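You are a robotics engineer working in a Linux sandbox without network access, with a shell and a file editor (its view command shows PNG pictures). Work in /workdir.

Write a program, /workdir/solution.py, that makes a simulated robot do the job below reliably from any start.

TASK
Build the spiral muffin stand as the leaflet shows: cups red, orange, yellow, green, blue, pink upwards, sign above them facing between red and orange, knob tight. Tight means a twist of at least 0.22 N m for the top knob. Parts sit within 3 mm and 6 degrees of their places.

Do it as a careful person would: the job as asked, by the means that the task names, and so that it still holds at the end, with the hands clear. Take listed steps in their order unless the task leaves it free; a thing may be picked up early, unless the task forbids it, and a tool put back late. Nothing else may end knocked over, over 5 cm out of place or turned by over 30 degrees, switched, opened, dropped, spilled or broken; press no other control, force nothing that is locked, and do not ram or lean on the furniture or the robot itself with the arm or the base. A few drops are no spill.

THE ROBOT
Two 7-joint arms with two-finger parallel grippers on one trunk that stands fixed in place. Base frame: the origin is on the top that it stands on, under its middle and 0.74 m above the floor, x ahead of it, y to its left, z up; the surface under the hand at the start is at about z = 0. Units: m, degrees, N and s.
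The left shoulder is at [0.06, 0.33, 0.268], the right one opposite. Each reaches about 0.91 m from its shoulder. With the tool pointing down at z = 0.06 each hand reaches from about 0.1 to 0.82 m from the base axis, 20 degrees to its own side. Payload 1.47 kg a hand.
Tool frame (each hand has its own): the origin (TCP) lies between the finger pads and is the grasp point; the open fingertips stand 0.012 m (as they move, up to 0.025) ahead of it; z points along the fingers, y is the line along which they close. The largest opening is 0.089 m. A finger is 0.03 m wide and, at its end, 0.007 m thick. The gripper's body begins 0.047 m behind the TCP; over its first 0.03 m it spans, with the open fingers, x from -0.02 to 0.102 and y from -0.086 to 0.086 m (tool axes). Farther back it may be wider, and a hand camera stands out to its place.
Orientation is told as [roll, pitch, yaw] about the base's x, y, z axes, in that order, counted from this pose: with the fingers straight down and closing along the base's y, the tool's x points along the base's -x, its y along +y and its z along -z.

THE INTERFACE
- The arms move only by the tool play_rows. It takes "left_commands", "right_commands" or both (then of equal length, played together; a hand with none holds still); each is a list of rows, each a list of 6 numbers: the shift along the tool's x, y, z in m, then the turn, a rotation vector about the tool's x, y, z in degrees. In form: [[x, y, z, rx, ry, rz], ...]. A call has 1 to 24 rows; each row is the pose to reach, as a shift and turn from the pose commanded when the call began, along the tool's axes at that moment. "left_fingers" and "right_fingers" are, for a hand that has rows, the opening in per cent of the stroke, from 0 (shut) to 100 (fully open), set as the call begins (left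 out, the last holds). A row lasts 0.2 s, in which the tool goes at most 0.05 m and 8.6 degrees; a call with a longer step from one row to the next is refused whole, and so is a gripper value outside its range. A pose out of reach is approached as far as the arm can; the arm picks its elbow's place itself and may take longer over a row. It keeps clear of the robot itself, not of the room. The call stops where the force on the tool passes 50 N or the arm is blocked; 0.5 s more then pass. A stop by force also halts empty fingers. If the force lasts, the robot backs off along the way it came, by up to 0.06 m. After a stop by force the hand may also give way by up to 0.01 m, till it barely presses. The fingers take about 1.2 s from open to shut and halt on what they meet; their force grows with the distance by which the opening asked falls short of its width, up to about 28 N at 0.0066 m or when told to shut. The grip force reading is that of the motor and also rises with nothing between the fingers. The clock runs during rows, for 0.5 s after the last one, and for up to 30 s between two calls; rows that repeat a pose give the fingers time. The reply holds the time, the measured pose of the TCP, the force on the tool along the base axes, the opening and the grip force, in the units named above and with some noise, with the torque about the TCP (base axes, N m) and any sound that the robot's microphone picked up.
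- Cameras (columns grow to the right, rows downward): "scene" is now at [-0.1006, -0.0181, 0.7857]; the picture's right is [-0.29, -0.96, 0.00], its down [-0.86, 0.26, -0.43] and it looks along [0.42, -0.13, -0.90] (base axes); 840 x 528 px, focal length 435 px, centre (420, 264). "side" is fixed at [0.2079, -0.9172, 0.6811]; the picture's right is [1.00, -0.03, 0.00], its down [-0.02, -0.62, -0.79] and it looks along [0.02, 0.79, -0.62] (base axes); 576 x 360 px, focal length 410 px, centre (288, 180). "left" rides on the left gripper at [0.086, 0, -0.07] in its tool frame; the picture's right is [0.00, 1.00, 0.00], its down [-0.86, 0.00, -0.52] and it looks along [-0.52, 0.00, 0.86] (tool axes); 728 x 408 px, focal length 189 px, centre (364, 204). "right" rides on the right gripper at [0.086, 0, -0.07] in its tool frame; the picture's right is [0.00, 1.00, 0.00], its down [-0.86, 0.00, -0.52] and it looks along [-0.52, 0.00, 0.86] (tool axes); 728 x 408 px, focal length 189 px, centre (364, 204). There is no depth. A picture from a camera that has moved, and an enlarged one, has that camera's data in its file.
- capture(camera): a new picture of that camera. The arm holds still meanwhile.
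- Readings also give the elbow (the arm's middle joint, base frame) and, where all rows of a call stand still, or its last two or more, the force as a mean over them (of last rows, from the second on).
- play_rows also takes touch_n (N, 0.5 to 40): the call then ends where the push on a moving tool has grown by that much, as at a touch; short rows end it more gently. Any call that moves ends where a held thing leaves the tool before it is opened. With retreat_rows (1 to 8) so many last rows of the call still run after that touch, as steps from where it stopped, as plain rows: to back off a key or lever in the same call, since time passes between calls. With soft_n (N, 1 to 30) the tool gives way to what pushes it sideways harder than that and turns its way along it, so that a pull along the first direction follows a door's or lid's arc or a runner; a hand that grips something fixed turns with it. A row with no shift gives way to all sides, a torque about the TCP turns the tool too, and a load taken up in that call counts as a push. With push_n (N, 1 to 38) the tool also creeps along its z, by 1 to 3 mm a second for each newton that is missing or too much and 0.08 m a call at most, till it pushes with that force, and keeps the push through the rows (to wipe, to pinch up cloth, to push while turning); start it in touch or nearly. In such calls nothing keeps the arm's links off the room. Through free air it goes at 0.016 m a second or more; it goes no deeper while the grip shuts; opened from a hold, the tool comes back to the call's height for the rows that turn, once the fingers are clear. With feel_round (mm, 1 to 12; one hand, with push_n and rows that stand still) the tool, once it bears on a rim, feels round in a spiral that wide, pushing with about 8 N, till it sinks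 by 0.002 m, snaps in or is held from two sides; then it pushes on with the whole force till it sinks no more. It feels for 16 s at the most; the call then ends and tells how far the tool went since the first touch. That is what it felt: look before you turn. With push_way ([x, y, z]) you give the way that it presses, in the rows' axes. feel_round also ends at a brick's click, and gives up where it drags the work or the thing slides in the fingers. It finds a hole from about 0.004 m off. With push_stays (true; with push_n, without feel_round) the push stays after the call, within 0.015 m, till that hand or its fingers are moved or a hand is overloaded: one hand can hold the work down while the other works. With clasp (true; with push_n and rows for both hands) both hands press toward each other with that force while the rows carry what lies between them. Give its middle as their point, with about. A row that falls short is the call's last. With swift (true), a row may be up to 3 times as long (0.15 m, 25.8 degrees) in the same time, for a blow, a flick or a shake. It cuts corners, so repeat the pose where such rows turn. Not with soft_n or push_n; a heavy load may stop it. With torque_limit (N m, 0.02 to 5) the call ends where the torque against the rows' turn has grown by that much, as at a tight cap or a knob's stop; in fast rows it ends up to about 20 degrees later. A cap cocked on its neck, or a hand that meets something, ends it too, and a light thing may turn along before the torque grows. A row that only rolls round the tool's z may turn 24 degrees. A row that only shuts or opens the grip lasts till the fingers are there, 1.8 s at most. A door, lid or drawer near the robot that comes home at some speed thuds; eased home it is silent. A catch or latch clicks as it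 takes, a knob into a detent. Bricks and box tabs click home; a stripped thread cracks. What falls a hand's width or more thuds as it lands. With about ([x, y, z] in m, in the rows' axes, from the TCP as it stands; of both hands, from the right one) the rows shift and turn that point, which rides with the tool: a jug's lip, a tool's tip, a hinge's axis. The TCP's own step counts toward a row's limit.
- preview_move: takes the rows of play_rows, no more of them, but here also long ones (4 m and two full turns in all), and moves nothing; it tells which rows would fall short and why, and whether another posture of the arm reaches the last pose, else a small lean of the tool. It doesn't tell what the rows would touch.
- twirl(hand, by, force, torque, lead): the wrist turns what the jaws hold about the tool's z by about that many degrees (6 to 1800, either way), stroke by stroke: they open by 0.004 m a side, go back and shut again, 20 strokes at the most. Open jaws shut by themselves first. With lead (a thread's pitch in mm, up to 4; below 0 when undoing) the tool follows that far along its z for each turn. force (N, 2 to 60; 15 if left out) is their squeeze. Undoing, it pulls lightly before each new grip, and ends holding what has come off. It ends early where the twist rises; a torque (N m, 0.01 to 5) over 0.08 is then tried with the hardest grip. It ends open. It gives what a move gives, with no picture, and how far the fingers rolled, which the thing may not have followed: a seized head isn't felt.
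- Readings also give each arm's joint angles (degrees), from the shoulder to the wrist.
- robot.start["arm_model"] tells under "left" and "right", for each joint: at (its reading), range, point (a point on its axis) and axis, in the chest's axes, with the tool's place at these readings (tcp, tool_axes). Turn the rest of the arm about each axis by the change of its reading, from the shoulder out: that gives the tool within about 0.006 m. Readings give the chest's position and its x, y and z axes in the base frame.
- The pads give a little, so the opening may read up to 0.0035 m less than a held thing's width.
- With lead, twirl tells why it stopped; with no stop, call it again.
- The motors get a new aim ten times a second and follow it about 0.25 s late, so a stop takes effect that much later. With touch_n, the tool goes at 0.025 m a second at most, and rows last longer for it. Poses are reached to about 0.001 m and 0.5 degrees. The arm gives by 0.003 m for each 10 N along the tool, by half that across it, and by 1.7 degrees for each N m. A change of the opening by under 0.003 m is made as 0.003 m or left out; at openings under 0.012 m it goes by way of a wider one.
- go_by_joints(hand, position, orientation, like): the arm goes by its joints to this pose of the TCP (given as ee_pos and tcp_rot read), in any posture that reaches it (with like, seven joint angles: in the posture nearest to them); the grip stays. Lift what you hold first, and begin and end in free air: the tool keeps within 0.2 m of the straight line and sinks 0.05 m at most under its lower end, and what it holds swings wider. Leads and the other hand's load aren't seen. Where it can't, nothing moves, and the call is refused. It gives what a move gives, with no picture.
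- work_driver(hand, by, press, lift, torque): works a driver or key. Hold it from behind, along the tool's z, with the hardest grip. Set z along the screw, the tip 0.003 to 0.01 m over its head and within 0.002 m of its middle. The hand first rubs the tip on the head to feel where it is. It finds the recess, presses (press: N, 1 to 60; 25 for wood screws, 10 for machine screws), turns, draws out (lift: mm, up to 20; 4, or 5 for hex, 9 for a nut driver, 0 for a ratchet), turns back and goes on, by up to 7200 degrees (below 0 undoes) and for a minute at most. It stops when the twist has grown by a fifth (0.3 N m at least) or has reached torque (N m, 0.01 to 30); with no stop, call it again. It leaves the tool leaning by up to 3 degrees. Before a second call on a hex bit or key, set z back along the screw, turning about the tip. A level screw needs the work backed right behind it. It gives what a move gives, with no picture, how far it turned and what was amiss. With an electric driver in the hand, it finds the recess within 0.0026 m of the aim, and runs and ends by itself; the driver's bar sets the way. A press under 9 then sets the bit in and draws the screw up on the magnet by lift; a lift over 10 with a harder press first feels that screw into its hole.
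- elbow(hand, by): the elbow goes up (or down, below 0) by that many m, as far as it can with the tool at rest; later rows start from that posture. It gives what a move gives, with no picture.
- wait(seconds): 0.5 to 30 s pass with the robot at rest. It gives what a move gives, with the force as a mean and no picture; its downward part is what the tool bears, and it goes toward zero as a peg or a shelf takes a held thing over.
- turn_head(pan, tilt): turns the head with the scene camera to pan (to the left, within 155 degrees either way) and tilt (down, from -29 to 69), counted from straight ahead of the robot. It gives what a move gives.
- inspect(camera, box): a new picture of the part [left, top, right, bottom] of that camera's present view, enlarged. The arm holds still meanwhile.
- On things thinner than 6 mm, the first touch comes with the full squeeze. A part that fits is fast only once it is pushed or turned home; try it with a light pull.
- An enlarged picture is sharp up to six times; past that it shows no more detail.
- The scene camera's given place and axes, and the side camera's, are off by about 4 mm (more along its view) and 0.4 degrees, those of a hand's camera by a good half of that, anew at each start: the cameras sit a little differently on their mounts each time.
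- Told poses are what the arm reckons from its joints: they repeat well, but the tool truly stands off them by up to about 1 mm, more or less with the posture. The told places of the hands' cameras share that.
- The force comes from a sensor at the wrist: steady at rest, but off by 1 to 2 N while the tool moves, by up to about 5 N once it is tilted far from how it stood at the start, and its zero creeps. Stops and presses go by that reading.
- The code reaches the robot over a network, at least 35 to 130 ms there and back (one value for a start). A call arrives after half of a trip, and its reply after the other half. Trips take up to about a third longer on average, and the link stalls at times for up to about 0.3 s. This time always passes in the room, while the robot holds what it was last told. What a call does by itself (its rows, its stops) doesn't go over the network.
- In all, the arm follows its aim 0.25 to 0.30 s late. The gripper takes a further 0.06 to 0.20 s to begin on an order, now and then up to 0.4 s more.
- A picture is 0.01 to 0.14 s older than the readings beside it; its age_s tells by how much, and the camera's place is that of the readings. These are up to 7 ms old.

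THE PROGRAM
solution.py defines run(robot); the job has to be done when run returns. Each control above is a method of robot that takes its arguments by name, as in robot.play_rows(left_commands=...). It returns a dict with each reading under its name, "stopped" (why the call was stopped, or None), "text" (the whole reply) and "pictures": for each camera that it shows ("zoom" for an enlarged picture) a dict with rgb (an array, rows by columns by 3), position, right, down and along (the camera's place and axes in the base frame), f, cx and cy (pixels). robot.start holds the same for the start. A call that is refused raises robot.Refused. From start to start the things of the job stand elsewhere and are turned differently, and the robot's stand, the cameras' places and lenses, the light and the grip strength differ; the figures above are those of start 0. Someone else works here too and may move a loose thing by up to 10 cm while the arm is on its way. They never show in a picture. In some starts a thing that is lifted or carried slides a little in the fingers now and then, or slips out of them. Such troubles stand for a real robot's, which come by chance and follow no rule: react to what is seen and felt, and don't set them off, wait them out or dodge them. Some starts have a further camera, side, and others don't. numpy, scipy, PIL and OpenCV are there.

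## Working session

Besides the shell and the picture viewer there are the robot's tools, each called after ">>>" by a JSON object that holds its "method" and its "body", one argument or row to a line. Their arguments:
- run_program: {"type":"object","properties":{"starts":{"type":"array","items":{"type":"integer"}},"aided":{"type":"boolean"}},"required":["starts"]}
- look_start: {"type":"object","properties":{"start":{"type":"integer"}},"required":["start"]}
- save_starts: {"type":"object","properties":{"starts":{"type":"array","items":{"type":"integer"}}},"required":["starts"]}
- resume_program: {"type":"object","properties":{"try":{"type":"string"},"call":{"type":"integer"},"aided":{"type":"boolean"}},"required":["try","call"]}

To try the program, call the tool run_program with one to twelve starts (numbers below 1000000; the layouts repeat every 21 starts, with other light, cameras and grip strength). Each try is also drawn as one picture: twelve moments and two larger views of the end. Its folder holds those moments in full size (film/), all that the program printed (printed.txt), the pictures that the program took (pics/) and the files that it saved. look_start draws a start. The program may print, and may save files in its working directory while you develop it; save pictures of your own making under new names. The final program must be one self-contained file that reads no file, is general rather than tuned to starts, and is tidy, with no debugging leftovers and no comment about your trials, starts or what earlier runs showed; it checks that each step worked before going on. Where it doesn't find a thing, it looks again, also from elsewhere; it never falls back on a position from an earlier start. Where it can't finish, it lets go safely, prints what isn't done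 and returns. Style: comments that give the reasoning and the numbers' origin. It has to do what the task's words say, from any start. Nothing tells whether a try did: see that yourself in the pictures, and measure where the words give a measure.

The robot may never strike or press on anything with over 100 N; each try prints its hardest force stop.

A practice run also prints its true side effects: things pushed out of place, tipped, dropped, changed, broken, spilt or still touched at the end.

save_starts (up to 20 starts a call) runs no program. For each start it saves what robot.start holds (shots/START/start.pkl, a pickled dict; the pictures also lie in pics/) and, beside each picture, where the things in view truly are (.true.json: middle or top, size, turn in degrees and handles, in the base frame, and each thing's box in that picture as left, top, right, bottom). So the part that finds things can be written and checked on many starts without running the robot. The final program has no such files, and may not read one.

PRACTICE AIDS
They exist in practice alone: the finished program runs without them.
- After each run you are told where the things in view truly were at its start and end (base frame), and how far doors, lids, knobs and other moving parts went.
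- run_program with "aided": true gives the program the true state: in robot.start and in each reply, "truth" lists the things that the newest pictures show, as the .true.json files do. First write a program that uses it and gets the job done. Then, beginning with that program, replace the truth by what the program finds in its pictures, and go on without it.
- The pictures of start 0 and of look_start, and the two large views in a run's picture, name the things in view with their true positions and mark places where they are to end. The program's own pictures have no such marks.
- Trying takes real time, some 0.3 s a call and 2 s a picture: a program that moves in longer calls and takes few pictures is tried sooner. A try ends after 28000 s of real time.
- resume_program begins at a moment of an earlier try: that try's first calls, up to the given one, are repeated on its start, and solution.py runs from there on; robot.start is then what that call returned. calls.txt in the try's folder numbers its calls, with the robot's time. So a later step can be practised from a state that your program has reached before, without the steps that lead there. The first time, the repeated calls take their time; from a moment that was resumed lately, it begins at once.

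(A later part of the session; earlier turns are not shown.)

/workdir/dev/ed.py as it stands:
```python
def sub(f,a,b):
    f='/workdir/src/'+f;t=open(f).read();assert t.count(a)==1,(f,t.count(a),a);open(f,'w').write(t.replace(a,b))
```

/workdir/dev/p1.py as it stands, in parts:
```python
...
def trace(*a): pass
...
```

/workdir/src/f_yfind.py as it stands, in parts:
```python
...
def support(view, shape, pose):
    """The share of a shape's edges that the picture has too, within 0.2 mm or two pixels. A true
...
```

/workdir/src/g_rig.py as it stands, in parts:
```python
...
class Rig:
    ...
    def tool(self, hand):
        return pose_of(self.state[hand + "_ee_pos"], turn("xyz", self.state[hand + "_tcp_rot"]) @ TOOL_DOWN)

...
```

```bash
cd /workdir; cat src/j_job.py; cat dev/hooks.py; cat build.py
```

```text
# ---------------------------------------------------------------------------------------------
# The job.
# ---------------------------------------------------------------------------------------------
TWIST = 0.3  # N m for the knob: the 0.22 asked for, and a margin for the sensor
THREAD = 1.25  # mm, the pitch of the M8 stud
GUARD = 8  # N: a move in what should be free air ends at this touch, well over the sensor's errors


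@dataclass
class Load:
    hand: str
    part: Part
    pose: np.ndarray  # in the tool's frame

    def outline(self):
        return apply(self.pose, self.part.kind.shape.points[::8])


class Job(Planner):
    def __init__(self, robot):
        super().__init__(robot)
        self.load = None
        self.way_out = None  # the hand that has gone down to something, its opening, and where it began
        self.zero = np.zeros(3)  # the force reading with the load in free air

    # ----- Moving -----

    def begin_visit(self, hand, joints, goal, kind):
        """Brings the hand to these joint angles, from which it can come straight down to the goal."""
        self.travel(hand, joints, self.load.outline() if self.load else None)
        self.way_out = hand, opening_for(kind), self.rig.tool(hand)[2, 3]
        self.track_load()
        if not self.rig.reaches(hand, goal):
            self.room.barred[hand].append(goal)
            raise Trouble(f"the {hand} hand can't get down there: {self.rig.state['text'].splitlines()[0]}")

    def end_visit(self):
        """Back up the straight way that the hand came down."""
        hand, _, height = self.way_out
        self.rig.glide(hand, shifted(self.rig.tool(hand), max(height - self.rig.tool(hand)[2, 3], 0) * UP), 0.02)
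        self.track_load()
        self.way_out = None

    def track_load(self):
        if self.load:
            part, hand = self.load.part, self.load.hand
            part.pose = self.rig.tool(hand) @ self.load.pose
            if self.rig.width(hand) < part.kind.width - 0.006:
                self.load = None
                raise Trouble(f"the {part.name} slipped out of the fingers")

    def move_load(self, pose, *pace, **options):
        """A straight move that brings the load to that pose. Gives the reason of a stop, or None."""
        stop = self.rig.glide(self.load.hand, pose @ inverse(self.load.pose), *pace, **options)
        self.track_load()
        return stop

    # ----- Taking a part -----

    def locate(self, hand, part, reach):
        """Measures a part on the table from close by."""
        kind, near = part.kind, [other for other in self.room.parts if other is not part and apart(other.pose, part.pose) < 0.16]
        view = self.look(hand, apply(part.pose, kind.shape.points), reach + 0.008, near)
        turns = np.arange(-30, 30, 4) if kind.period == 60 and reach > 0.005 else (-4, 0, 4)
        pose = search(view, kind.shape, [part.pose @ upright(0, 0, 0, angle) for angle in turns], reach, 0.001)[1]
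        pose = refine([view], kind.shape, pose, on_table(kind, 0.003, 5))[0]
        score = likeness(view, Part(part.name, kind, pose))
        trace("locate", part.name, pose, support(view, kind.shape, pose), score, "moved", change_of(inverse(part.pose) @ pose), truth_error(part, pose))
        trace_fit("locate " + part.name, [view], kind.shape, pose)
        if support(view, kind.shape, pose) < 0.5 or score < 0.2:
            raise Trouble(f"the {part.name} is not where it was seen")
        part.pose = pose

    def fetch(self, plan):
        """Takes the part and carries it to where its straight way down begins."""
        rig, hand, part, kind = self.rig, plan.hand, plan.part, plan.kind
        self.room.rests, part.kind = plan.rests, kind
        trace("PLAN", part.name, hand, plan.cost, part.pose, "grasp", plan.grasp[:3, 2])
        part.pose = part.pose @ upright(0, 0, 0, plan.spin)
        rig.jaws(hand, opening_for(kind))
        self.begin_visit(hand, plan.fetch_joints, part.pose @ plan.grasp, kind)
        for reach, height, row in ((0.012, max(kind.height + 0.012, 0.03), 0.005), (0.004, 0.0, 0.004)):
            self.locate(hand, part, reach)
            if rig.glide(hand, shifted(part.pose @ plan.grasp, height * UP), row, touch_n=4):
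                raise Trouble(f"something is in the way of the fingers at the {part.name}")
        rig.jaws(hand, 0.0)
        trace("gripped", rig.width(hand), rig.state[hand + "_grasp_force"], rig.force(hand), "off", change_of(inverse(part.pose @ plan.grasp) @ rig.tool(hand)))
        if not -0.004 < rig.width(hand) - kind.width < 0.002:
            raise Trouble(f"the fingers did not close on the {part.name}")
        self.load = Load(hand, part, inverse(rig.tool(hand)) @ part.pose)
        self.load.pose[1, 3] -= apply(self.load.pose, (kind.middle, 0, kind.height))[1]  # the fingers have centred it
        self.room.parts.remove(part)
        self.end_visit()
        self.begin_visit(hand, plan.place_joints, plan.target @ plan.grasp, kind)

    def check_grip(self, views):
        """Measures how the load sits in the fingers: between the pads it can slide and pivot."""
        part, pose = self.load.part, self.load.pose
        own = [view.from_tool() for view in views]
        frame = pose_of(apply(pose, part.kind.height * UP), turn("y", np.degrees(np.arctan2(pose[0, 2], pose[2, 2]))))
        shape = Group([Part(part.name, part.kind, pose)], frame)
        fitted = refine(own, shape, frame, np.array([0.0005, 0.0003, 0.0005, 0.1, 0.3, 0.3 * bool(part.kind.period)]))[0]
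        trace("in hand", part.name, change_of(inverse(frame) @ fitted), support(own[-1], shape, fitted), self.rig.width(self.load.hand), truth_error(part, views[-1].tool @ pose))
        trace_fit("held " + part.name, own, shape, fitted)
        self.load.pose = fitted @ inverse(frame) @ pose
        self.track_load()

    # ----- Putting it on -----

    def line_up(self, place):
        """Measures the post, or a cup's peg, from two heights, in the same pictures as the load, so
        that the camera's errors cancel. Leaves the load just over it, and gives its target."""
        part, foot, target, views = self.load.part, self.stand[0], self.stand[0].pose @ place, []
        if part.kind is CUP:
            marks = self.bearers(target)
            frame, heights = marks[0].pose @ upright(PEG_OUT, 0, PEG_SEAT, 0), (0.1, 0.055)
        else:
            marks = [other for other in self.stand[1:] if other.kind in (POST, THIN, SIGN)]
            frame, heights = foot.pose @ upright(0, 0, POST_TIP - 0.01, 0), (0.065, 0.025)
        for height in heights:
            if self.move_load(pose_of(frame[:3, 3] + height * UP, target[:3, :3]), 0.005, touch_n=GUARD):
                raise Trouble(f"something is in the way of the {part.name}")
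            shown = np.r_[apply(part.pose, part.kind.shape.points), [frame[:3, 3] - 0.02 * UP]]
            views.append(self.look(self.load.hand, shown, 0.012))
        self.check_grip(views)
        for view in views:
            view.blockers += [(other.kind.shape, other.pose) for other in self.stand if other not in marks]
            view.blockers.append((part.kind.shape, view.tool @ self.load.pose))
        shape = Group(marks, frame)
        pose = search(views[0], shape, [frame], 0.008, 0.0007)[1]
        pose = refine(views, shape, pose, np.array([0.003, 0.003, 0.001, 0, 0, 0.5]))[0]
        trace("line up", part.name, change_of(inverse(frame) @ pose), *(support(view, shape, pose) for view in views))
        trace_fit("line up " + part.name, views, shape, pose)
        if max(support(view, shape, pose) for view in views) < 0.35:
            self.calibrated.clear()
            raise Trouble(f"the place for the {part.name} is not where it was seen")
        if part.kind is CUP:
            target = pose_of(pose[:3, 3], target[:3, :3])
        else:
            self.move_stand(upright(*pose[:2, 3], 0, yaw_of(pose)))
            target = shifted(foot.pose @ place, (pose[2, 3] - frame[2, 3]) * UP)
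        for _ in range(2):  # the second move takes out what the first one missed
            self.move_load(pose_of(pose[:3, 3] + 0.014 * UP, target[:3, :3]))
        return target

    def push(self):
        return self.rig.force(self.load.hand) - self.zero

    def feel_down(self, height, limit):
        """Lets the load down in steps of 2 mm at the most, till it is at that height or stands firm
        against limit newtons. The arm gives 0.25 mm a newton downwards and 0.15 sideways; each
        step gives way a little more than that to the sideways push, so the post leads the load."""
        part, stalls = self.load.part, 0
        while part.pose[2, 3] > height and stalls < 3:
            before, push = part.pose[2, 3], self.push()
            self.move_load(shifted(part.pose, 0.0002 * push * (1, 1, 0) - min(0.00025 * (limit - push[2]), 0.002) * UP))
            trace("  feel", part.pose[2, 3], self.push(), np.array(self.rig.state[self.load.hand + "_wrist_torque"]))
            stalls = stalls + 1 if before - part.pose[2, 3] < 0.0003 else 0
        return part.pose[2, 3] <= height

    def run_down(self, height, touch):
        """Lets the load down quickly, in stretches of 40 mm; tells whether it met nothing."""
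        part = self.load.part
        while part.pose[2, 3] > height + 0.001:
            way = 0.0002 * self.push() * (1, 1, 0) - min(part.pose[2, 3] - height, 0.04) * UP
            stop = self.move_load(shifted(part.pose, way), 0.005 if touch > 5 else 0.002, touch_n=touch)
            trace("  run", part.pose[2, 3], self.push(), np.array(self.rig.state[self.load.hand + "_wrist_torque"]), "touch" if stop else "")
            if stop:
                return False
        return True

    def slide_on(self, seat):
        """The post's tapered tip centres a part, but one that is turned too far stops on its
        shoulder; it is then tried 4, 8 and 12 degrees to either side."""
        part = self.load.part
        if not self.run_down(POST_SHOULDER + 0.005, 4) and part.pose[2, 3] > POST_TIP - 0.008:
            raise Trouble(f"the {part.name} has missed the post")
        for twist in (4, -8, 12, -16, 20, -24, None):
            if self.feel_down(max(POST_SHOULDER - 0.005, seat - 0.001), 8) or part.pose[2, 3] < seat + 0.001:
                break
            if twist is None:
                raise Trouble(f"the {part.name} does not go onto the post")
            self.move_load(shifted(part.pose, 0.004 * UP) @ upright(0, 0, 0, twist))
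        while not self.run_down(seat + 0.003, 9):
            if not self.feel_down(max(part.pose[2, 3] - 0.005, seat + 0.003), 12):
                raise Trouble(f"the {part.name} sticks on the post")
        if seat < POST_SHOULDER - 0.005:
            self.feel_down(seat - 0.002, 4)

    def peg_on(self, seat):
        """A cup's socket has 1.2 mm of play; if it stops on the peg's tip, places round that are tried."""
        part, aim = self.load.part, self.load.part.pose
        for shift in (np.zeros(3), *(0.0016 * RING[::2])):
            self.move_load(shifted(aim, shift))
            self.run_down(seat + 0.003, 3)
            if part.pose[2, 3] < seat + 0.006:
                self.feel_down(seat - 0.002, 3)
            if part.pose[2, 3] < seat + 0.002:
                return
            self.move_load(shifted(part.pose, (aim[2, 3] - part.pose[2, 3]) * UP))
        raise Trouble(f"the {part.name} does not go onto its peg")

    def screw_on(self):
        rig, hand = self.rig, self.load.hand
        self.run_down(POST_TIP - 0.005, 3)
        trace("knob touches", self.load.part.pose)
        self.load = None
        for _ in range(5):
            stop = rig.call("twirl", hand=hand, by=1080, force=15, torque=TWIST, lead=THREAD)
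            trace("twirl", stop, rig.tool(hand)[:3, 3], rig.state["text"][-300:])
            if stop:
                break

    def let_go(self):
        self.load = None
        self.rig.jaws(*self.way_out[:2])

    def set_down(self, place):
        part = self.load.part
        self.move_load(shifted(place, 0.02 * UP))
        self.zero = self.rig.force(self.load.hand)
        self.run_down(-0.005, 3)
        self.let_go()
        part.pose, part.kind = place, KIT[part.name]
        self.room.parts.append(part)
        self.end_visit()

    def check_seat(self, hand, part, target):
        """Looks at a part that was let go: it has to sit within half the tolerance."""
        view = self.look(hand, apply(target, part.kind.shape.points), 0.01, self.stand)
        play = (0.001, 0.001, 0.002, 2, 2, 0) if part.kind is CUP else (0.0003, 0.0003, 0.002, 0, 0.5, 2 * bool(part.kind.period))
        pose = refine([view], part.kind.shape, target, np.array(play), 0.003)[0]
        trace("seat", part.name, change_of(inverse(target) @ pose), support(view, part.kind.shape, pose), truth_error(part, target))
        trace_fit("seat " + part.name, [view], part.kind.shape, pose)
        part.pose = upright(*target[:3, 3], yaw_of(pose))

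    def put_on(self):
        hand, part = self.load.hand, self.load.part
        target = self.line_up(STEPS[self.done][1])
        self.zero = self.rig.force(hand)
        if part.kind is KNOB:
            self.screw_on()
        elif part.kind is CUP:
            self.peg_on(target[2, 3])
        else:
            self.slide_on(target[2, 3])
        self.let_go()
        self.rig.glide(hand, shifted(self.rig.tool(hand), 0.05 * UP), 0.015)
        self.check_seat(hand, part, target)
        self.stand.append(part)
        self.room.parts.append(part)
        self.end_visit()

    # ----- The whole job -----

    def free_hands(self):
        """Back into free air with empty hands; a load goes back onto the table."""
        with contextlib.suppress(Trouble):
            self.track_load()
        if self.way_out:
            if not self.load:
                self.let_go()
            self.end_visit()
        if self.load:
            hand, kind = self.load.hand, self.load.part.kind
            places = self.free_places(kind)[:100]
            costs, entries = self.room.visits(hand, places @ inverse(self.load.pose), LIFT, opening_for(kind),
                                              np.array([self.load.outline()] * len(places)))
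            if not np.isfinite(costs.min()):
                raise Trouble(f"there is no place to put the {self.load.part.name} down")
            self.begin_visit(hand, entries[costs.argmin()], places[costs.argmin()] @ inverse(self.load.pose), kind)
            self.set_down(places[costs.argmin()])

    def get_ready(self):
        """At the start and after any trouble: empty hands, and a new look at everything."""
        self.free_hands()
        if not self.stand:
            self.first_look()
        self.choose_rests()
        self.survey([name for name, _ in STEPS[self.done:]])
        if self.done < 2:
            self.choose_spiral()

    def build(self):
        """Goes on for as long as five attempts or moves at the most lead to each further step."""
        ready, attempts = False, [0] * len(STEPS)
        while self.done < len(STEPS):
            attempts[self.done] += 1
            try:
                if not ready:
                    self.get_ready()
                    ready = True
                plan = self.next_move()
                self.fetch(plan)
                if stands_on_table(plan.target):
                    self.set_down(plan.target)
                else:
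                    self.put_on()
            except Trouble as trouble:
                trace("TROUBLE", trouble)
                ready = False
                if self.done < len(STEPS) and attempts[self.done] >= 5:
                    raise


def run(robot):
    job = Job(robot)
    try:
        job.build()
        print("The muffin stand is built.")
    except Trouble as trouble:
        print(f"Gave up: {trouble}. Not done: {', '.join(name for name, _ in STEPS[job.done:])}.")
    for tidy in (job.free_hands, *(functools.partial(job.rest, hand) for hand in HANDS)):
        with contextlib.suppress(Trouble):
            tidy()


import pickle, time, traceback
_LOG = open("log.txt", "w"); _S = {"rig": None, "truth": {}, "n": 0, "t0": time.time()}
def _fmt(a):
    if isinstance(a, np.ndarray):
        if a.shape == (4, 4): return "<%.1f %.1f %.1f y%.1f l%.1f>" % (*a[:3, 3] * 1000, yaw_of(a), lean_of(a))
        if a.shape == (6,): return "[%.2f %.2f %.2f mm %.2f %.2f %.2f]" % (*a[:3] * 1000, *a[3:])
        return "[" + " ".join("%.4g" % x for x in a.ravel().round(4)) + "]"
    return "%.4g" % a if isinstance(a, (float, np.floating)) else str(a)
def trace(*a):
    r = _S["rig"]; _LOG.write("%6.1f #%d %s\n" % (r.state["time"] if r else 0, _S.get("calls", 0), " ".join(map(_fmt, a)))); _LOG.flush()
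def trace_fit(tag, views, shape, pose):
    for v in views:
        im = v.rgb[..., ::-1].copy()
        for u in v.edges(shape, pose)[1]: cv2.circle(im, (int(round(u[0] * 4)), int(round(u[1] * 4))), 4, (0, 255, 0), -1, cv2.LINE_AA, 2)
        _S["n"] += 1; cv2.putText(im, "%d %s" % (_S["n"], tag), (3, 16), 0, .6, (0, 255, 255), 2); cv2.imwrite("fit%03d.jpg" % _S["n"], im, [1, 88])
    keep = [dict(rgb=cv2.imencode(".png", v.rgb)[1], f=v.f, centre=v.centre, told=v.told, pose=v.pose, wood=v.wood, camera=v.camera, balls=v.balls,
                 blockers=[(_name_of(s), p) for s, p in v.blockers]) for v in views]
    members = [(_name_of(s), p) for s, p in getattr(shape, "members", [(shape, np.eye(4))])]
    pickle.dump(dict(tag=tag, views=keep, members=members, pose=pose, truth=_S["rig"].state.get("truth")), open("fit%03d.pkl" % _S["n"], "wb"))
def _name_of(shape):
    for n, k in {**KIT, "post": POST}.items():
        if k.shape is shape: return n
    return ("hand", [o for o in np.arange(0, 91) / 1000 if _S["hands"].get(round(o, 3)) is shape])
_S["hands"] = {}
_hand_shape = hand_shape
def hand_shape(o):
    _S["hands"][round(o, 3)] = _hand_shape(o); return _hand_shape(o)
def trace_stock(found, names, views):
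    miss = list(names); [miss.remove(p.name) for p in found]; E = []
    for p in found:
        c = [t for t in _S["truth"].values() if p.name in t["name"]]
        if c: E.append(min(np.linalg.norm(np.array(t["centre"][:2]) - apply(p.pose, (0.0415 if p.name == "arm" else 0, 0, 0))[:2]) for t in c) * 1000)
    trace("stock", len(views), "views; missing", miss, "errors", np.round(E, 1))
    for v in views:
        im = v.rgb[..., ::-1].copy()
        for p in found:
            for u in v.edges(p.kind.shape, p.pose)[1][::3]: cv2.circle(im, (int(round(u[0] * 4)), int(round(u[1] * 4))), 2, (0, 255, 0), -1, cv2.LINE_AA, 2)
        _S["n"] += 1; cv2.putText(im, "%d stock" % _S["n"], (3, 16), 0, .6, (0, 255, 255), 2); cv2.imwrite("fit%03d.jpg" % _S["n"], im, [1, 88])
_call = Rig.call
def _logged_call(self, control, **arguments):
    _S["rig"] = self; _S["calls"] = _S.get("calls", 0) + 1
    stop = _call(self, control, **arguments)
    if control in ("capture", "inspect"):
        for t in self.state.get("truth") or []: _S["truth"][(t["name"], tuple(np.round(t["centre"], 2)))] = t
    if stop and "as much as was asked" not in stop: trace("   STOP", control, stop)
    if "sound" in self.state and self.state["sound"]: trace("   SOUND", self.state.pop("sound"))
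    return stop
Rig.call = _logged_call
_run = run
def run(robot):
    try: _run(robot)
    except Exception: trace(traceback.format_exc()); print("EXC", traceback.format_exc()[-300:])
    trace("END real %.0f s" % (time.time() - _S["t0"]))
def truth_error(part, pose):
    L = [t for t in _S["rig"].state.get("truth") or [] if part.name.split()[0] in t["name"] and part.name.split()[-1] in t["name"]]
    if not L: return ""
    k = part.kind; P = k.shape.points; c = apply(pose, (0.0415 if k is ARM else 0.00125 if k is SIGN else 0, 0, P[:, 2].max() / 2))
    t = min(L, key=lambda t: np.linalg.norm(t["centre"] - c)); d = (np.array(t["centre"]) - c) * 1000
    return "TRUE(%.1f %.1f %.1f y%.1f)" % (*d, wrap(t["yaw"] - 90 * (k is SIGN) - yaw_of(pose), k.period) if k.period else 0)
def trace_swing(hand, goal, actual):
    if np.abs(goal - actual).max() > 4: trace("   swing off", hand, goal.round(), actual.round())
def trace_watch(view, shape, old, pose, here, there):
    _S.setdefault("watch", []).append((here, there))
    if there > here + 0.05 or here < 0.35:
        trace("   watch", here, there, (pose - old)[:2, 3]); trace_fit("watch", [view], shape, pose)
_run2 = run
def run(robot):
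    _run2(robot); W = np.array(_S.get("watch", [(0, 0)])); trace("watch here min/med", W[:, 0].min(), np.median(W[:, 0]), "gain max", (W[:, 1] - W[:, 0]).max())
_next_move = Planner.next_move
def _saved_move(self):
    r = self.rig
    pickle.dump(dict(parts=[(p.name, p.pose, self.stand.index(p) if p in self.stand else -1) for p in self.room.parts], mounts=r.mounts, rests=self.room.rests, 
                     heights=self.room.heights, state={k: v for k, v in r.state.items() if k != "pictures"}, calibrated=self.calibrated), open("state%03d.pkl" % _S["calls"], "wb"))
    if not _S.get("saved"): _S["saved"] = 1; pickle.dump(dict(r.robot.start), open("start.pkl", "wb"))
    return _next_move(self)
Planner.next_move = _saved_move
def restore(robot, folder, call, cls=None):
    class Wrapped:
        start = pickle.load(open(folder + "/start.pkl", "rb"))
        def __getattr__(s, k): return getattr(robot, k)
    D = pickle.load(open(folder + "/state%03d.pkl" % call, "rb")); J = (cls or Job)(Wrapped()); K = {**KIT, "post": POST}
    J.rig.state.update(D["state"]); J.rig.mounts = D["mounts"]; J.room.rests = D["rests"]; J.calibrated = D["calibrated"]; J.room.set_clutter(D["heights"])
    J.room.parts = [Part(n, K[n], p) for n, p, i in D["parts"]]; J.stand = [p for i, p in sorted((d[2], p) for d, p in zip(D["parts"], J.room.parts) if d[2] >= 0)]
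    return J
import sys,glob,re
text=''.join(open(f).read() for f in sorted(glob.glob('/workdir/src/*.py')))
if sys.argv[1:2]==['final']:
    text=''.join(l for l in text.splitlines(True) if not re.match(r'\s*trace(_\w+)?\(',l))
else:
    text+=open('/workdir/dev/hooks.py').read()+''.join(open(f).read() for f in sys.argv[2:])
compile(text,'solution.py','exec');open('/workdir/solution.py','w').write(text);print(text.count('\n'),'lines')
```

```bash
cd /workdir; grep -n "twirl\|knob\|seat" runs/017_start9/log.txt | cut -c1-420 | tail -32; cat dev/ed.py; cat /tmp/p0.txt /tmp/p1.txt
```

```text
49: 151.3 #106 seat thick collar [-0.04 -0.22 -0.29 mm -0.00 0.09 0.16] 0.9081 TRUE(1.2 0.6 -0.0 y0.8)
91: 291.0 #185 seat arm [-0.18 -0.29 0.09 mm -0.00 0.88 0.25] 0.6933 TRUE(1.0 0.3 -0.8 y-0.1)
121: 363.8 #235 seat arm [-0.27 0.25 -0.24 mm 0.00 0.99 -0.33] 0.7823 TRUE(-0.7 -1.2 -0.9 y-0.1)
148: 423.6 #276 seat arm [-0.55 0.25 -0.00 mm 0.00 1.04 -0.53] 0.6904 TRUE(-0.4 -1.5 -0.7 y-0.0)
176: 482.6 #319 seat arm [-0.06 -0.29 -0.79 mm -0.00 0.93 0.44] 0.7701 TRUE(-1.0 -1.0 -0.9 y-0.0)
222: 561.0 #383 seat arm [0.12 0.60 -0.04 mm 0.00 0.01 -0.40] 0.5364 TRUE(-2.6 -0.5 -1.0 y-2.9)
251: 619.6 #427 seat arm [-0.15 -0.17 -1.16 mm 0.00 1.06 -0.41] 0.6093 TRUE(-1.6 -0.6 -1.9 y-0.7)
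269: 670.1 #462 seat red cup [-0.13 1.38 0.50 mm 0.12 1.64 -0.00] 0.7047 TRUE(-0.4 -0.2 0.1 y0.0)
292: 729.6 #503 seat orange cup [0.24 -0.33 -0.52 mm -0.09 1.55 0.00] 0.8047 TRUE(-0.9 -1.5 -0.8 y0.0)
310: 779.9 #537 seat yellow cup [0.03 -0.35 -0.32 mm 0.29 1.51 0.00] 0.8154 TRUE(-0.5 -1.1 -0.4 y0.0)
329: 825.8 #571 seat green cup [-0.46 -1.06 -1.16 mm 0.69 1.29 -0.00] 0.8356 TRUE(-1.0 -0.8 -1.4 y0.0)
348: 874.5 #608 seat blue cup [-0.13 -0.08 -0.34 mm 0.40 0.94 -0.00] 0.8846 TRUE(-0.9 -0.2 -1.4 y0.0)
368: 924.1 #645 seat pink cup [-0.59 -0.20 -0.99 mm 0.48 1.41 0.00] 0.806 TRUE(-1.8 0.2 -0.9 y0.0)
392: 970.7 #683 seat sign [-0.17 -0.04 -0.84 mm -0.00 0.07 -0.58] 0.747 TRUE(-1.5 -0.5 -0.4 y-0.7)
409:1008.9 #714 seat thin collar [0.11 0.04 -1.17 mm -0.00 0.15 0.01] 0.7135 TRUE(-1.3 -0.9 0.1 y0.2)
410:1010.2 #715 PLAN knob right 1.642 <445.6 -254.3 0.0 y0.0 l0.0> grasp [0 0 -1]
412:1016.9 #721 locate knob <445.8 -255.2 0.0 y-56.0 l0.0> 0.5225 0.6902 moved [0.83 -0.31 0.00 mm 0.00 0.00 4.00] 
413:1020.5 #723 locate knob <445.4 -255.3 0.0 y-52.0 l0.0> 0.5351 0.6999 moved [-0.15 -0.36 0.00 mm 0.00 0.00 4.00] 
416:1034.0 #733 in hand knob [-0.35 -0.64 0.80 mm -0.00 0.12 0.00] 0.5683 0.0337 
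417:1034.0 #733 line up knob [-0.27 0.01 -1.57 mm 0.00 0.00 0.45] 0.8511 0.8011
419:1037.6 #736 knob touches <286.7 -197.7 243.3 y-31.3 l0.3>
420:1103.9 #737 twirl None [0.285 -0.1988 0.2784] 0508
429:1168.0 #738 twirl None [0.2848 -0.1986 0.2747] .0488
438:1205.3 #739    STOP twirl the twist at the wrist rose to the torque asked for
439:1205.3 #739 twirl the twist at the wrist rose to the torque asked for [0.2847 -0.1987 0.2739] , 31.1, 144.5, 24.4, 85.4, 122.8]
447:1207.8 #742 seat knob [-0.15 0.12 0.43 mm 0.00 -0.23 0.00] 0.5714 
def sub(f,a,b):
    f='/workdir/src/'+f;t=open(f).read();assert t.count(a)==1,(f,t.count(a),a);open(f,'w').write(t.replace(a,b))
```

```bash
cd /workdir; sed -n 417,452p runs/017_start9/log.txt | cut -c1-330; ls runs/017_start9; tail -8 runs/017_start9/calls.txt | cut -c1-300; grep -n "twirl" -A9 runs/017_start0/log.txt | cut -c1-300 | tail -32
```

```text
1034.0 #733 line up knob [-0.27 0.01 -1.57 mm 0.00 0.00 0.45] 0.8511 0.8011
1037.6 #736   run 0.2433 [0.2 0.3 0] [0.12 -0.02 0] touch
1037.6 #736 knob touches <286.7 -197.7 243.3 y-31.3 l0.3>
1103.9 #737 twirl None [0.285 -0.1988 0.2784] 0508
right_grasp_force: 0.0
right_joint angles: [-28.5, -61.6, 37.3, 142.8, 32.2, 92.1, 159.5]
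right_elbow: [-0.134, -0.1881, 0.4438]
chest position: [-0.0, 0.0001, 0.2682]
chest axes: [[1.0, 0.0, 0.0], [0.0, 1.0, 0.0], [0.0, 0.0, 1.0]]
head pan, tilt: [-24.1, 66.1]
fingers rolled: 1080.0
strokes: 7
1168.0 #738 twirl None [0.2848 -0.1986 0.2747] .0488
right_grasp_force: 0.1
right_joint angles: [-30.4, -63.2, 38.5, 143.2, 33.5, 92.9, 168.3]
right_elbow: [-0.133, -0.1789, 0.4368]
chest position: [-0.0, 0.0001, 0.2682]
chest axes: [[1.0, 0.0, 0.0], [0.0, 1.0, 0.0], [0.0, 0.0, 1.0]]
head pan, tilt: [-24.1, 66.1]
fingers rolled: 910.0
strokes: 6
1205.3 #739    STOP twirl the twist at the wrist rose to the torque asked for
1205.3 #739 twirl the twist at the wrist rose to the torque asked for [0.2847 -0.1987 0.2739] , 31.1, 144.5, 24.4, 85.4, 122.8]
right_elbow: [-0.1368, -0.2509, 0.4771]
chest position: [-0.0, 0.0001, 0.2682]
chest axes: [[1.0, 0.0, 0.0], [0.0, 1.0, 0.0], [0.0, 0.0, 1.0]]
head pan, tilt: [-24.1, 66.1]
fingers rolled: 308.0
strokes: 4
stopped: the twist at the wrist rose to the torque asked for
1207.8 #742 seat knob [-0.15 0.12 0.43 mm 0.00 -0.23 0.00] 0.5714 
1208.9 #743 route right [[-16, -51, 27, 133, 21, 95, 123], [-15, -20, 0, 55, 0, 145, 0]]
1213.0 #745 END real 1550 s
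1213.0 #745 watch here min/med 0 0.5493 gain max 0.08948
calls.txt
film
film.png
fit001.jpg
fit002.jpg
fit003.jpg
fit004.jpg
fit005.jpg
fit006.jpg
fit006.pkl
fit007.jpg
fit008.jpg
fit009.jpg
fit010.jpg
fit011.jpg
fit012.jpg
fit012.pkl
fit013.jpg
fit014.jpg
fit015.jpg
fit015.pkl
fit016.jpg
fit016.pkl
fit017.jpg
fit018.jpg
fit018.pkl
fit019.jpg
fit020.jpg
fit020.pkl
fit021.jpg
fit021.pkl
fit022.jpg
fit022.pkl
fit023.jpg
fit023.pkl
fit024.jpg
fit025.jpg
fit026.jpg
fit026.pkl
fit027.jpg
fit027.pkl
fit028.jpg
fit029.jpg
fit029.pkl
fit030.jpg
fit031.jpg
fit031.pkl
fit032.jpg
fit032.pkl
fit033.jpg
fit033.pkl
fit034.jpg
fit034.pkl
fit035.jpg
fit036.jpg
fit036.pkl
fit037.jpg
fit038.jpg
fit038.pkl
fit039.jpg
fit039.pkl
fit040.jpg
fit040.pkl
fit041.jpg
fit041.pkl
fit042.jpg
fit042.pkl
fit043.jpg
fit044.jpg
fit044.pkl
fit045.jpg
fit046.jpg
fit046.pkl
fit047.jpg
fit047.pkl
fit048.jpg
fit048.pkl
fit049.jpg
fit049.pkl
fit050.jpg
fit051.jpg
fit051.pkl
fit052.jpg
fit053.jpg
fit053.pkl
fit054.jpg
fit054.pkl
fit055.jpg
fit055.pkl
fit056.jpg
fit056.pkl
fit057.jpg
fit058.jpg
fit058.pkl
fit059.jpg
fit060.jpg
fit060.pkl
fit061.jpg
fit061.pkl
fit062.jpg
fit062.pkl
fit063.jpg
fit063.pkl
fit064.jpg
fit065.jpg
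fit065.pkl
fit066.jpg
fit067.jpg
fit067.pkl
fit068.jpg
fit068.pkl
fit069.jpg
fit069.pkl
fit070.jpg
fit070.pkl
fit071.jpg
fit072.jpg
fit072.pkl
fit073.jpg
fit074.jpg
fit074.pkl
fit075.jpg
fit075.pkl
fit076.jpg
fit076.pkl
fit077.jpg
fit077.pkl
fit078.jpg
fit078.pkl
fit079.jpg
fit079.pkl
fit080.jpg
fit081.jpg
fit081.pkl
fit082.jpg
fit083.jpg
fit083.pkl
fit084.jpg
fit084.pkl
fit085.jpg
fit085.pkl
fit086.jpg
fit086.pkl
fit087.jpg
fit088.jpg
fit088.pkl
fit089.jpg
fit090.jpg
fit090.pkl
fit091.jpg
fit091.pkl
fit092.jpg
fit092.pkl
fit093.jpg
fit093.pkl
fit094.jpg
fit095.jpg
fit095.pkl
fit096.jpg
fit097.jpg
fit097.pkl
fit098.jpg
fit098.pkl
fit099.jpg
fit099.pkl
fit100.jpg
fit100.pkl
fit101.jpg
fit102.jpg
fit102.pkl
fit103.jpg
fit104.jpg
fit104.pkl
fit105.jpg
fit105.pkl
fit106.jpg
fit106.pkl
fit107.jpg
fit107.pkl
fit108.jpg
fit109.jpg
fit109.pkl
fit110.jpg
fit111.jpg
fit111.pkl
fit112.jpg
fit112.pkl
fit113.jpg
fit113.pkl
fit114.jpg
fit114.pkl
fit115.jpg
fit116.jpg
fit116.pkl
fit117.jpg
fit118.jpg
fit118.pkl
fit119.jpg
fit119.pkl
fit120.jpg
fit120.pkl
fit121.jpg
fit121.pkl
fit122.jpg
fit123.jpg
fit123.pkl
fit124.jpg
fit125.jpg
fit125.pkl
fit126.jpg
fit126.pkl
fit127.jpg
fit127.pkl
fit128.jpg
fit128.pkl
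fit129.jpg
fit130.jpg
fit130.pkl
fit131.jpg
fit132.jpg
fit132.pkl
fit133.jpg
fit133.pkl
log.txt
pics
printed.txt
solution.py
738 1168.0 s twirl
739 1205.3 s twirl
740 1206.2 s play_rows
741 1207.8 s play_rows
742 1207.8 s inspect
743 1208.9 s play_rows
744 1211.0 s go_by_joints
745 1213.0 s go_by_joints
420:1113.2 #743 twirl None [0.2751 -0.091 0.278] : 0.0461
421-right_grasp_force: 0.1
422-right_joint angles: [0.0, -20.1, 0.0, 55.2, 0.0, 144.9, 0.1]
423-right_elbow: [0.0079, -0.3299, 0.561]
424-chest position: [-0.0001, 0.0001, 0.2679]
425-chest axes: [[1.0, 0.0, 0.0], [0.0, 1.0, 0.0], [0.0, 0.0, 1.0]]
426-head pan, tilt: [-17.0, 64.3]
427-fingers rolled: 1060.0
428-strokes: 7
429:1176.8 #744 twirl None [0.2749 -0.0913 0.2759] h: 0.0461
430-right_grasp_force: 0.0
431-right_joint angles: [0.0, -20.1, 0.0, 55.2, 0.0, 144.9, 0.1]
432-right_elbow: [0.0079, -0.3299, 0.561]
433-chest position: [-0.0001, 0.0001, 0.2679]
434-chest axes: [[1.0, 0.0, 0.0], [0.0, 1.0, 0.0], [0.0, 0.0, 1.0]]
435-head pan, tilt: [-17.0, 64.3]
436-fingers rolled: 910.0
437-strokes: 6
438:1215.0 #745    STOP twirl the twist at the wrist rose to the torque asked for
439:1215.0 #745 twirl the twist at the wrist rose to the torque asked for [0.2744 -0.0915 0.2761] 0.1, 0.0, 55.2, 0.0, 144.9, 0.1]
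440-right_elbow: [0.0079, -0.3299, 0.561]
441-chest position: [-0.0001, 0.0001, 0.2679]
442-chest axes: [[1.0, 0.0, 0.0], [0.0, 1.0, 0.0], [0.0, 0.0, 1.0]]
443-head pan, tilt: [-17.0, 64.3]
444-fingers rolled: 309.0
445-strokes: 4
446-stopped: the twist at the wrist rose to the torque asked for
447-1217.5 #748 seat knob [0.16 0.07 -0.61 mm -0.00 0.28 0.00] 0.4353 
448-1218.7 #749 route left [[31, -1, 32, 100, 0, 82, -89], [-75, -20, 0, 55, 0, 145, 0]]
```

```bash
cd /workdir; cat > /tmp/e1.py <<'EOF'
exec(open('/workdir/dev/ed.py').read())
sub('j_job.py', '''        turns = np.arange(-30, 30, 4) if kind.period == 60 and reach > 0.005 else (-4, 0, 4)
''', '''        turns = np.arange(-30, 30, 4) if kind.period == 60 and reach > 0.005 else (-4, 0, 4) if kind.period else (0,)
''')
sub('j_job.py', "if support(view, kind.shape, pose) < 0.5 or score < 0.2:", "if support(view, kind.shape, pose) < 0.35 or score < 0.2:")
sub('j_job.py', '''            trace("twirl", stop, rig.tool(hand)[:3, 3], rig.state["text"][-300:])
''', '''            trace("twirl", stop, rig.tool(hand)[:3, 3], rig.state.get("fingers rolled"), [k for k in rig.state if "left" not in k and "right" not in k])
''')
EOF
python /tmp/e1.py; python build.py dev; cat /tmp/p0.txt /tmp/p1.txt; cat dev/p1.py | head -60
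```

```text
1838 lines
101 thiR1 armL2 armL2 armL2 armL3 armL4 armR7 redL4 oraR2 yelL4 greL2 bluL2 pinL4 sigR1 thiL1 [knoL3] knoL2 103s
# offline planning through all steps from the true layouts (s>=100: layout s%20 with its parts shuffled)
exec(open('/workdir/dev/load.py').read())
import lay
def trace(*a): pass
V=len(sys.argv)>2
def setup(s):
    D=pickle.load(open(f'/workdir/shots/{s%20}/start.pkl','rb'));J=Planner(FakeRobot(D))
    T=truth_parts(lay.layout(s%20));foot=[p for p in T if p.kind is FOOT][0]
    views=[View(D['pictures'][c],c) for c in ('scene','left','right')]
    for v in views:
        v.balls=np.concatenate([J.room.trunk]+[b for h in HANDS for b in J.room.body(h,J.rig.joints(h))[:1 if h==v.camera else 2]]);v.balls=v.balls[gap_to(v.pose[:3,3],v.balls)>.02]
        if v.camera in HANDS: v.blockers=[(hand_shape(.089),J.rig.tool(v.camera))]
    T+=take_stock(views,['red tin','green tin']+['knob']*(not any(p.kind is KNOB for p in T)))
    J.stand=[foot,Part('post',POST,foot.pose)];J.room.parts=T+J.stand[1:];J.room.set_clutter(map_clutter(views,T))
    if s>=100:
        R=np.random.default_rng(s);L=J.loose;C=[apply(p.pose,(0.0415*(p.kind is ARM),0,0)) for p in L];J.room.parts=[p for p in J.room.parts if p not in L]
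        for p in sorted(L,key=lambda p:p.kind not in(ARM,SIGN)):
            for k in range(5000):
                c=C[R.integers(len(C))]+R.normal(0,.01+k*2e-5,3)*(1,1,0);y=R.uniform(0,360);p.pose=upright(*(c-0.0415*(p.kind is ARM)*heading(y)),y);S=p.solids()
                col=[(.06,.33,0,.07,1,0),(.06,-.33,0,.07,1,0),(0,0,0,.045,1,0)]
                if c[0]>.04 and (gap_to(S[:,None,:3]*(1,1,0),np.r_[J.room.solids()+(0,0,0,.012,.1,0),col])-S[:,3:4]).min()>.014 and J.room.clutter_gap(S[:,:3],S[:,3])>.03: break
            J.room.parts.append(p)
    J.choose_rests();J.choose_spiral()
    for h in HANDS: J.rig.state[h+'_joint angles']=J.room.rests[h];J.rig.state[h+'_width']=.046
    return J
def fly(J,plan):
    p=plan.part;h=plan.hand;ok=True;J.rig.state[h+'_width']=opening_for(plan.kind);J.room.rests=plan.rests
    for q,load in((plan.fetch_joints,None),(plan.place_joints,apply(inverse(plan.grasp),p.kind.shape.points[::8])),(J.room.rests[h],None)):
        if load is not None: J.room.parts.remove(p)
        r=J.room.route(h,J.rig.joints(h),q,opening_for(plan.kind),load);ok&=r is not None
        if r is None and V: print('route',h,J.rig.joints(h).round(),q.round(),load is not None);pickle.dump((h,J.rig.joints(h),q,load,J.rig.state[h+'_width'],J.room.rests,[(o.name,o.pose) for o in J.room.parts]),open(f'/tmp/route{s}.pkl','wb'))
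        J.rig.state[h+'_joint angles']=q
        if load is not None: p.pose=plan.target;J.room.parts.append(p)
    return ok
if __name__=='__main__':
  for s in eval(sys.argv[1]):
    t0=time.time();J=setup(s);out=[]
    try:
        while J.done<16:
            name=STEPS[J.done][0]
            if name=='knob' and not J.loose: out.append('(no knob)');break
            plan=J.next_move();p=plan.part;tag=p.name.split()[0][:3]+'b'*(plan.kind is ARM_END)+plan.hand[0].upper()+'%.0f'%plan.cost
            if not fly(J,plan): tag+='?ROUTE'
            if not stands_on_table(plan.target): J.stand.append(p);out.append(tag)
            else: out.append('['+tag+']')
            if len(out)>30: raise Trouble('loop')
    except Trouble as e: out.append('!! '+str(e)+str([(p.pose[:2,3].round(3),round(yaw_of(p.pose)),bool(J.access(p.kind,p.pose,[p],True))) for p in J.loose if p.name==name])+' place %s'%bool(J.access(KIT[name],J.stand[0].pose@STEPS[J.done][1])))
    print(s,' '.join(out),'%.0fs'%(time.time()-t0),flush=True)
```

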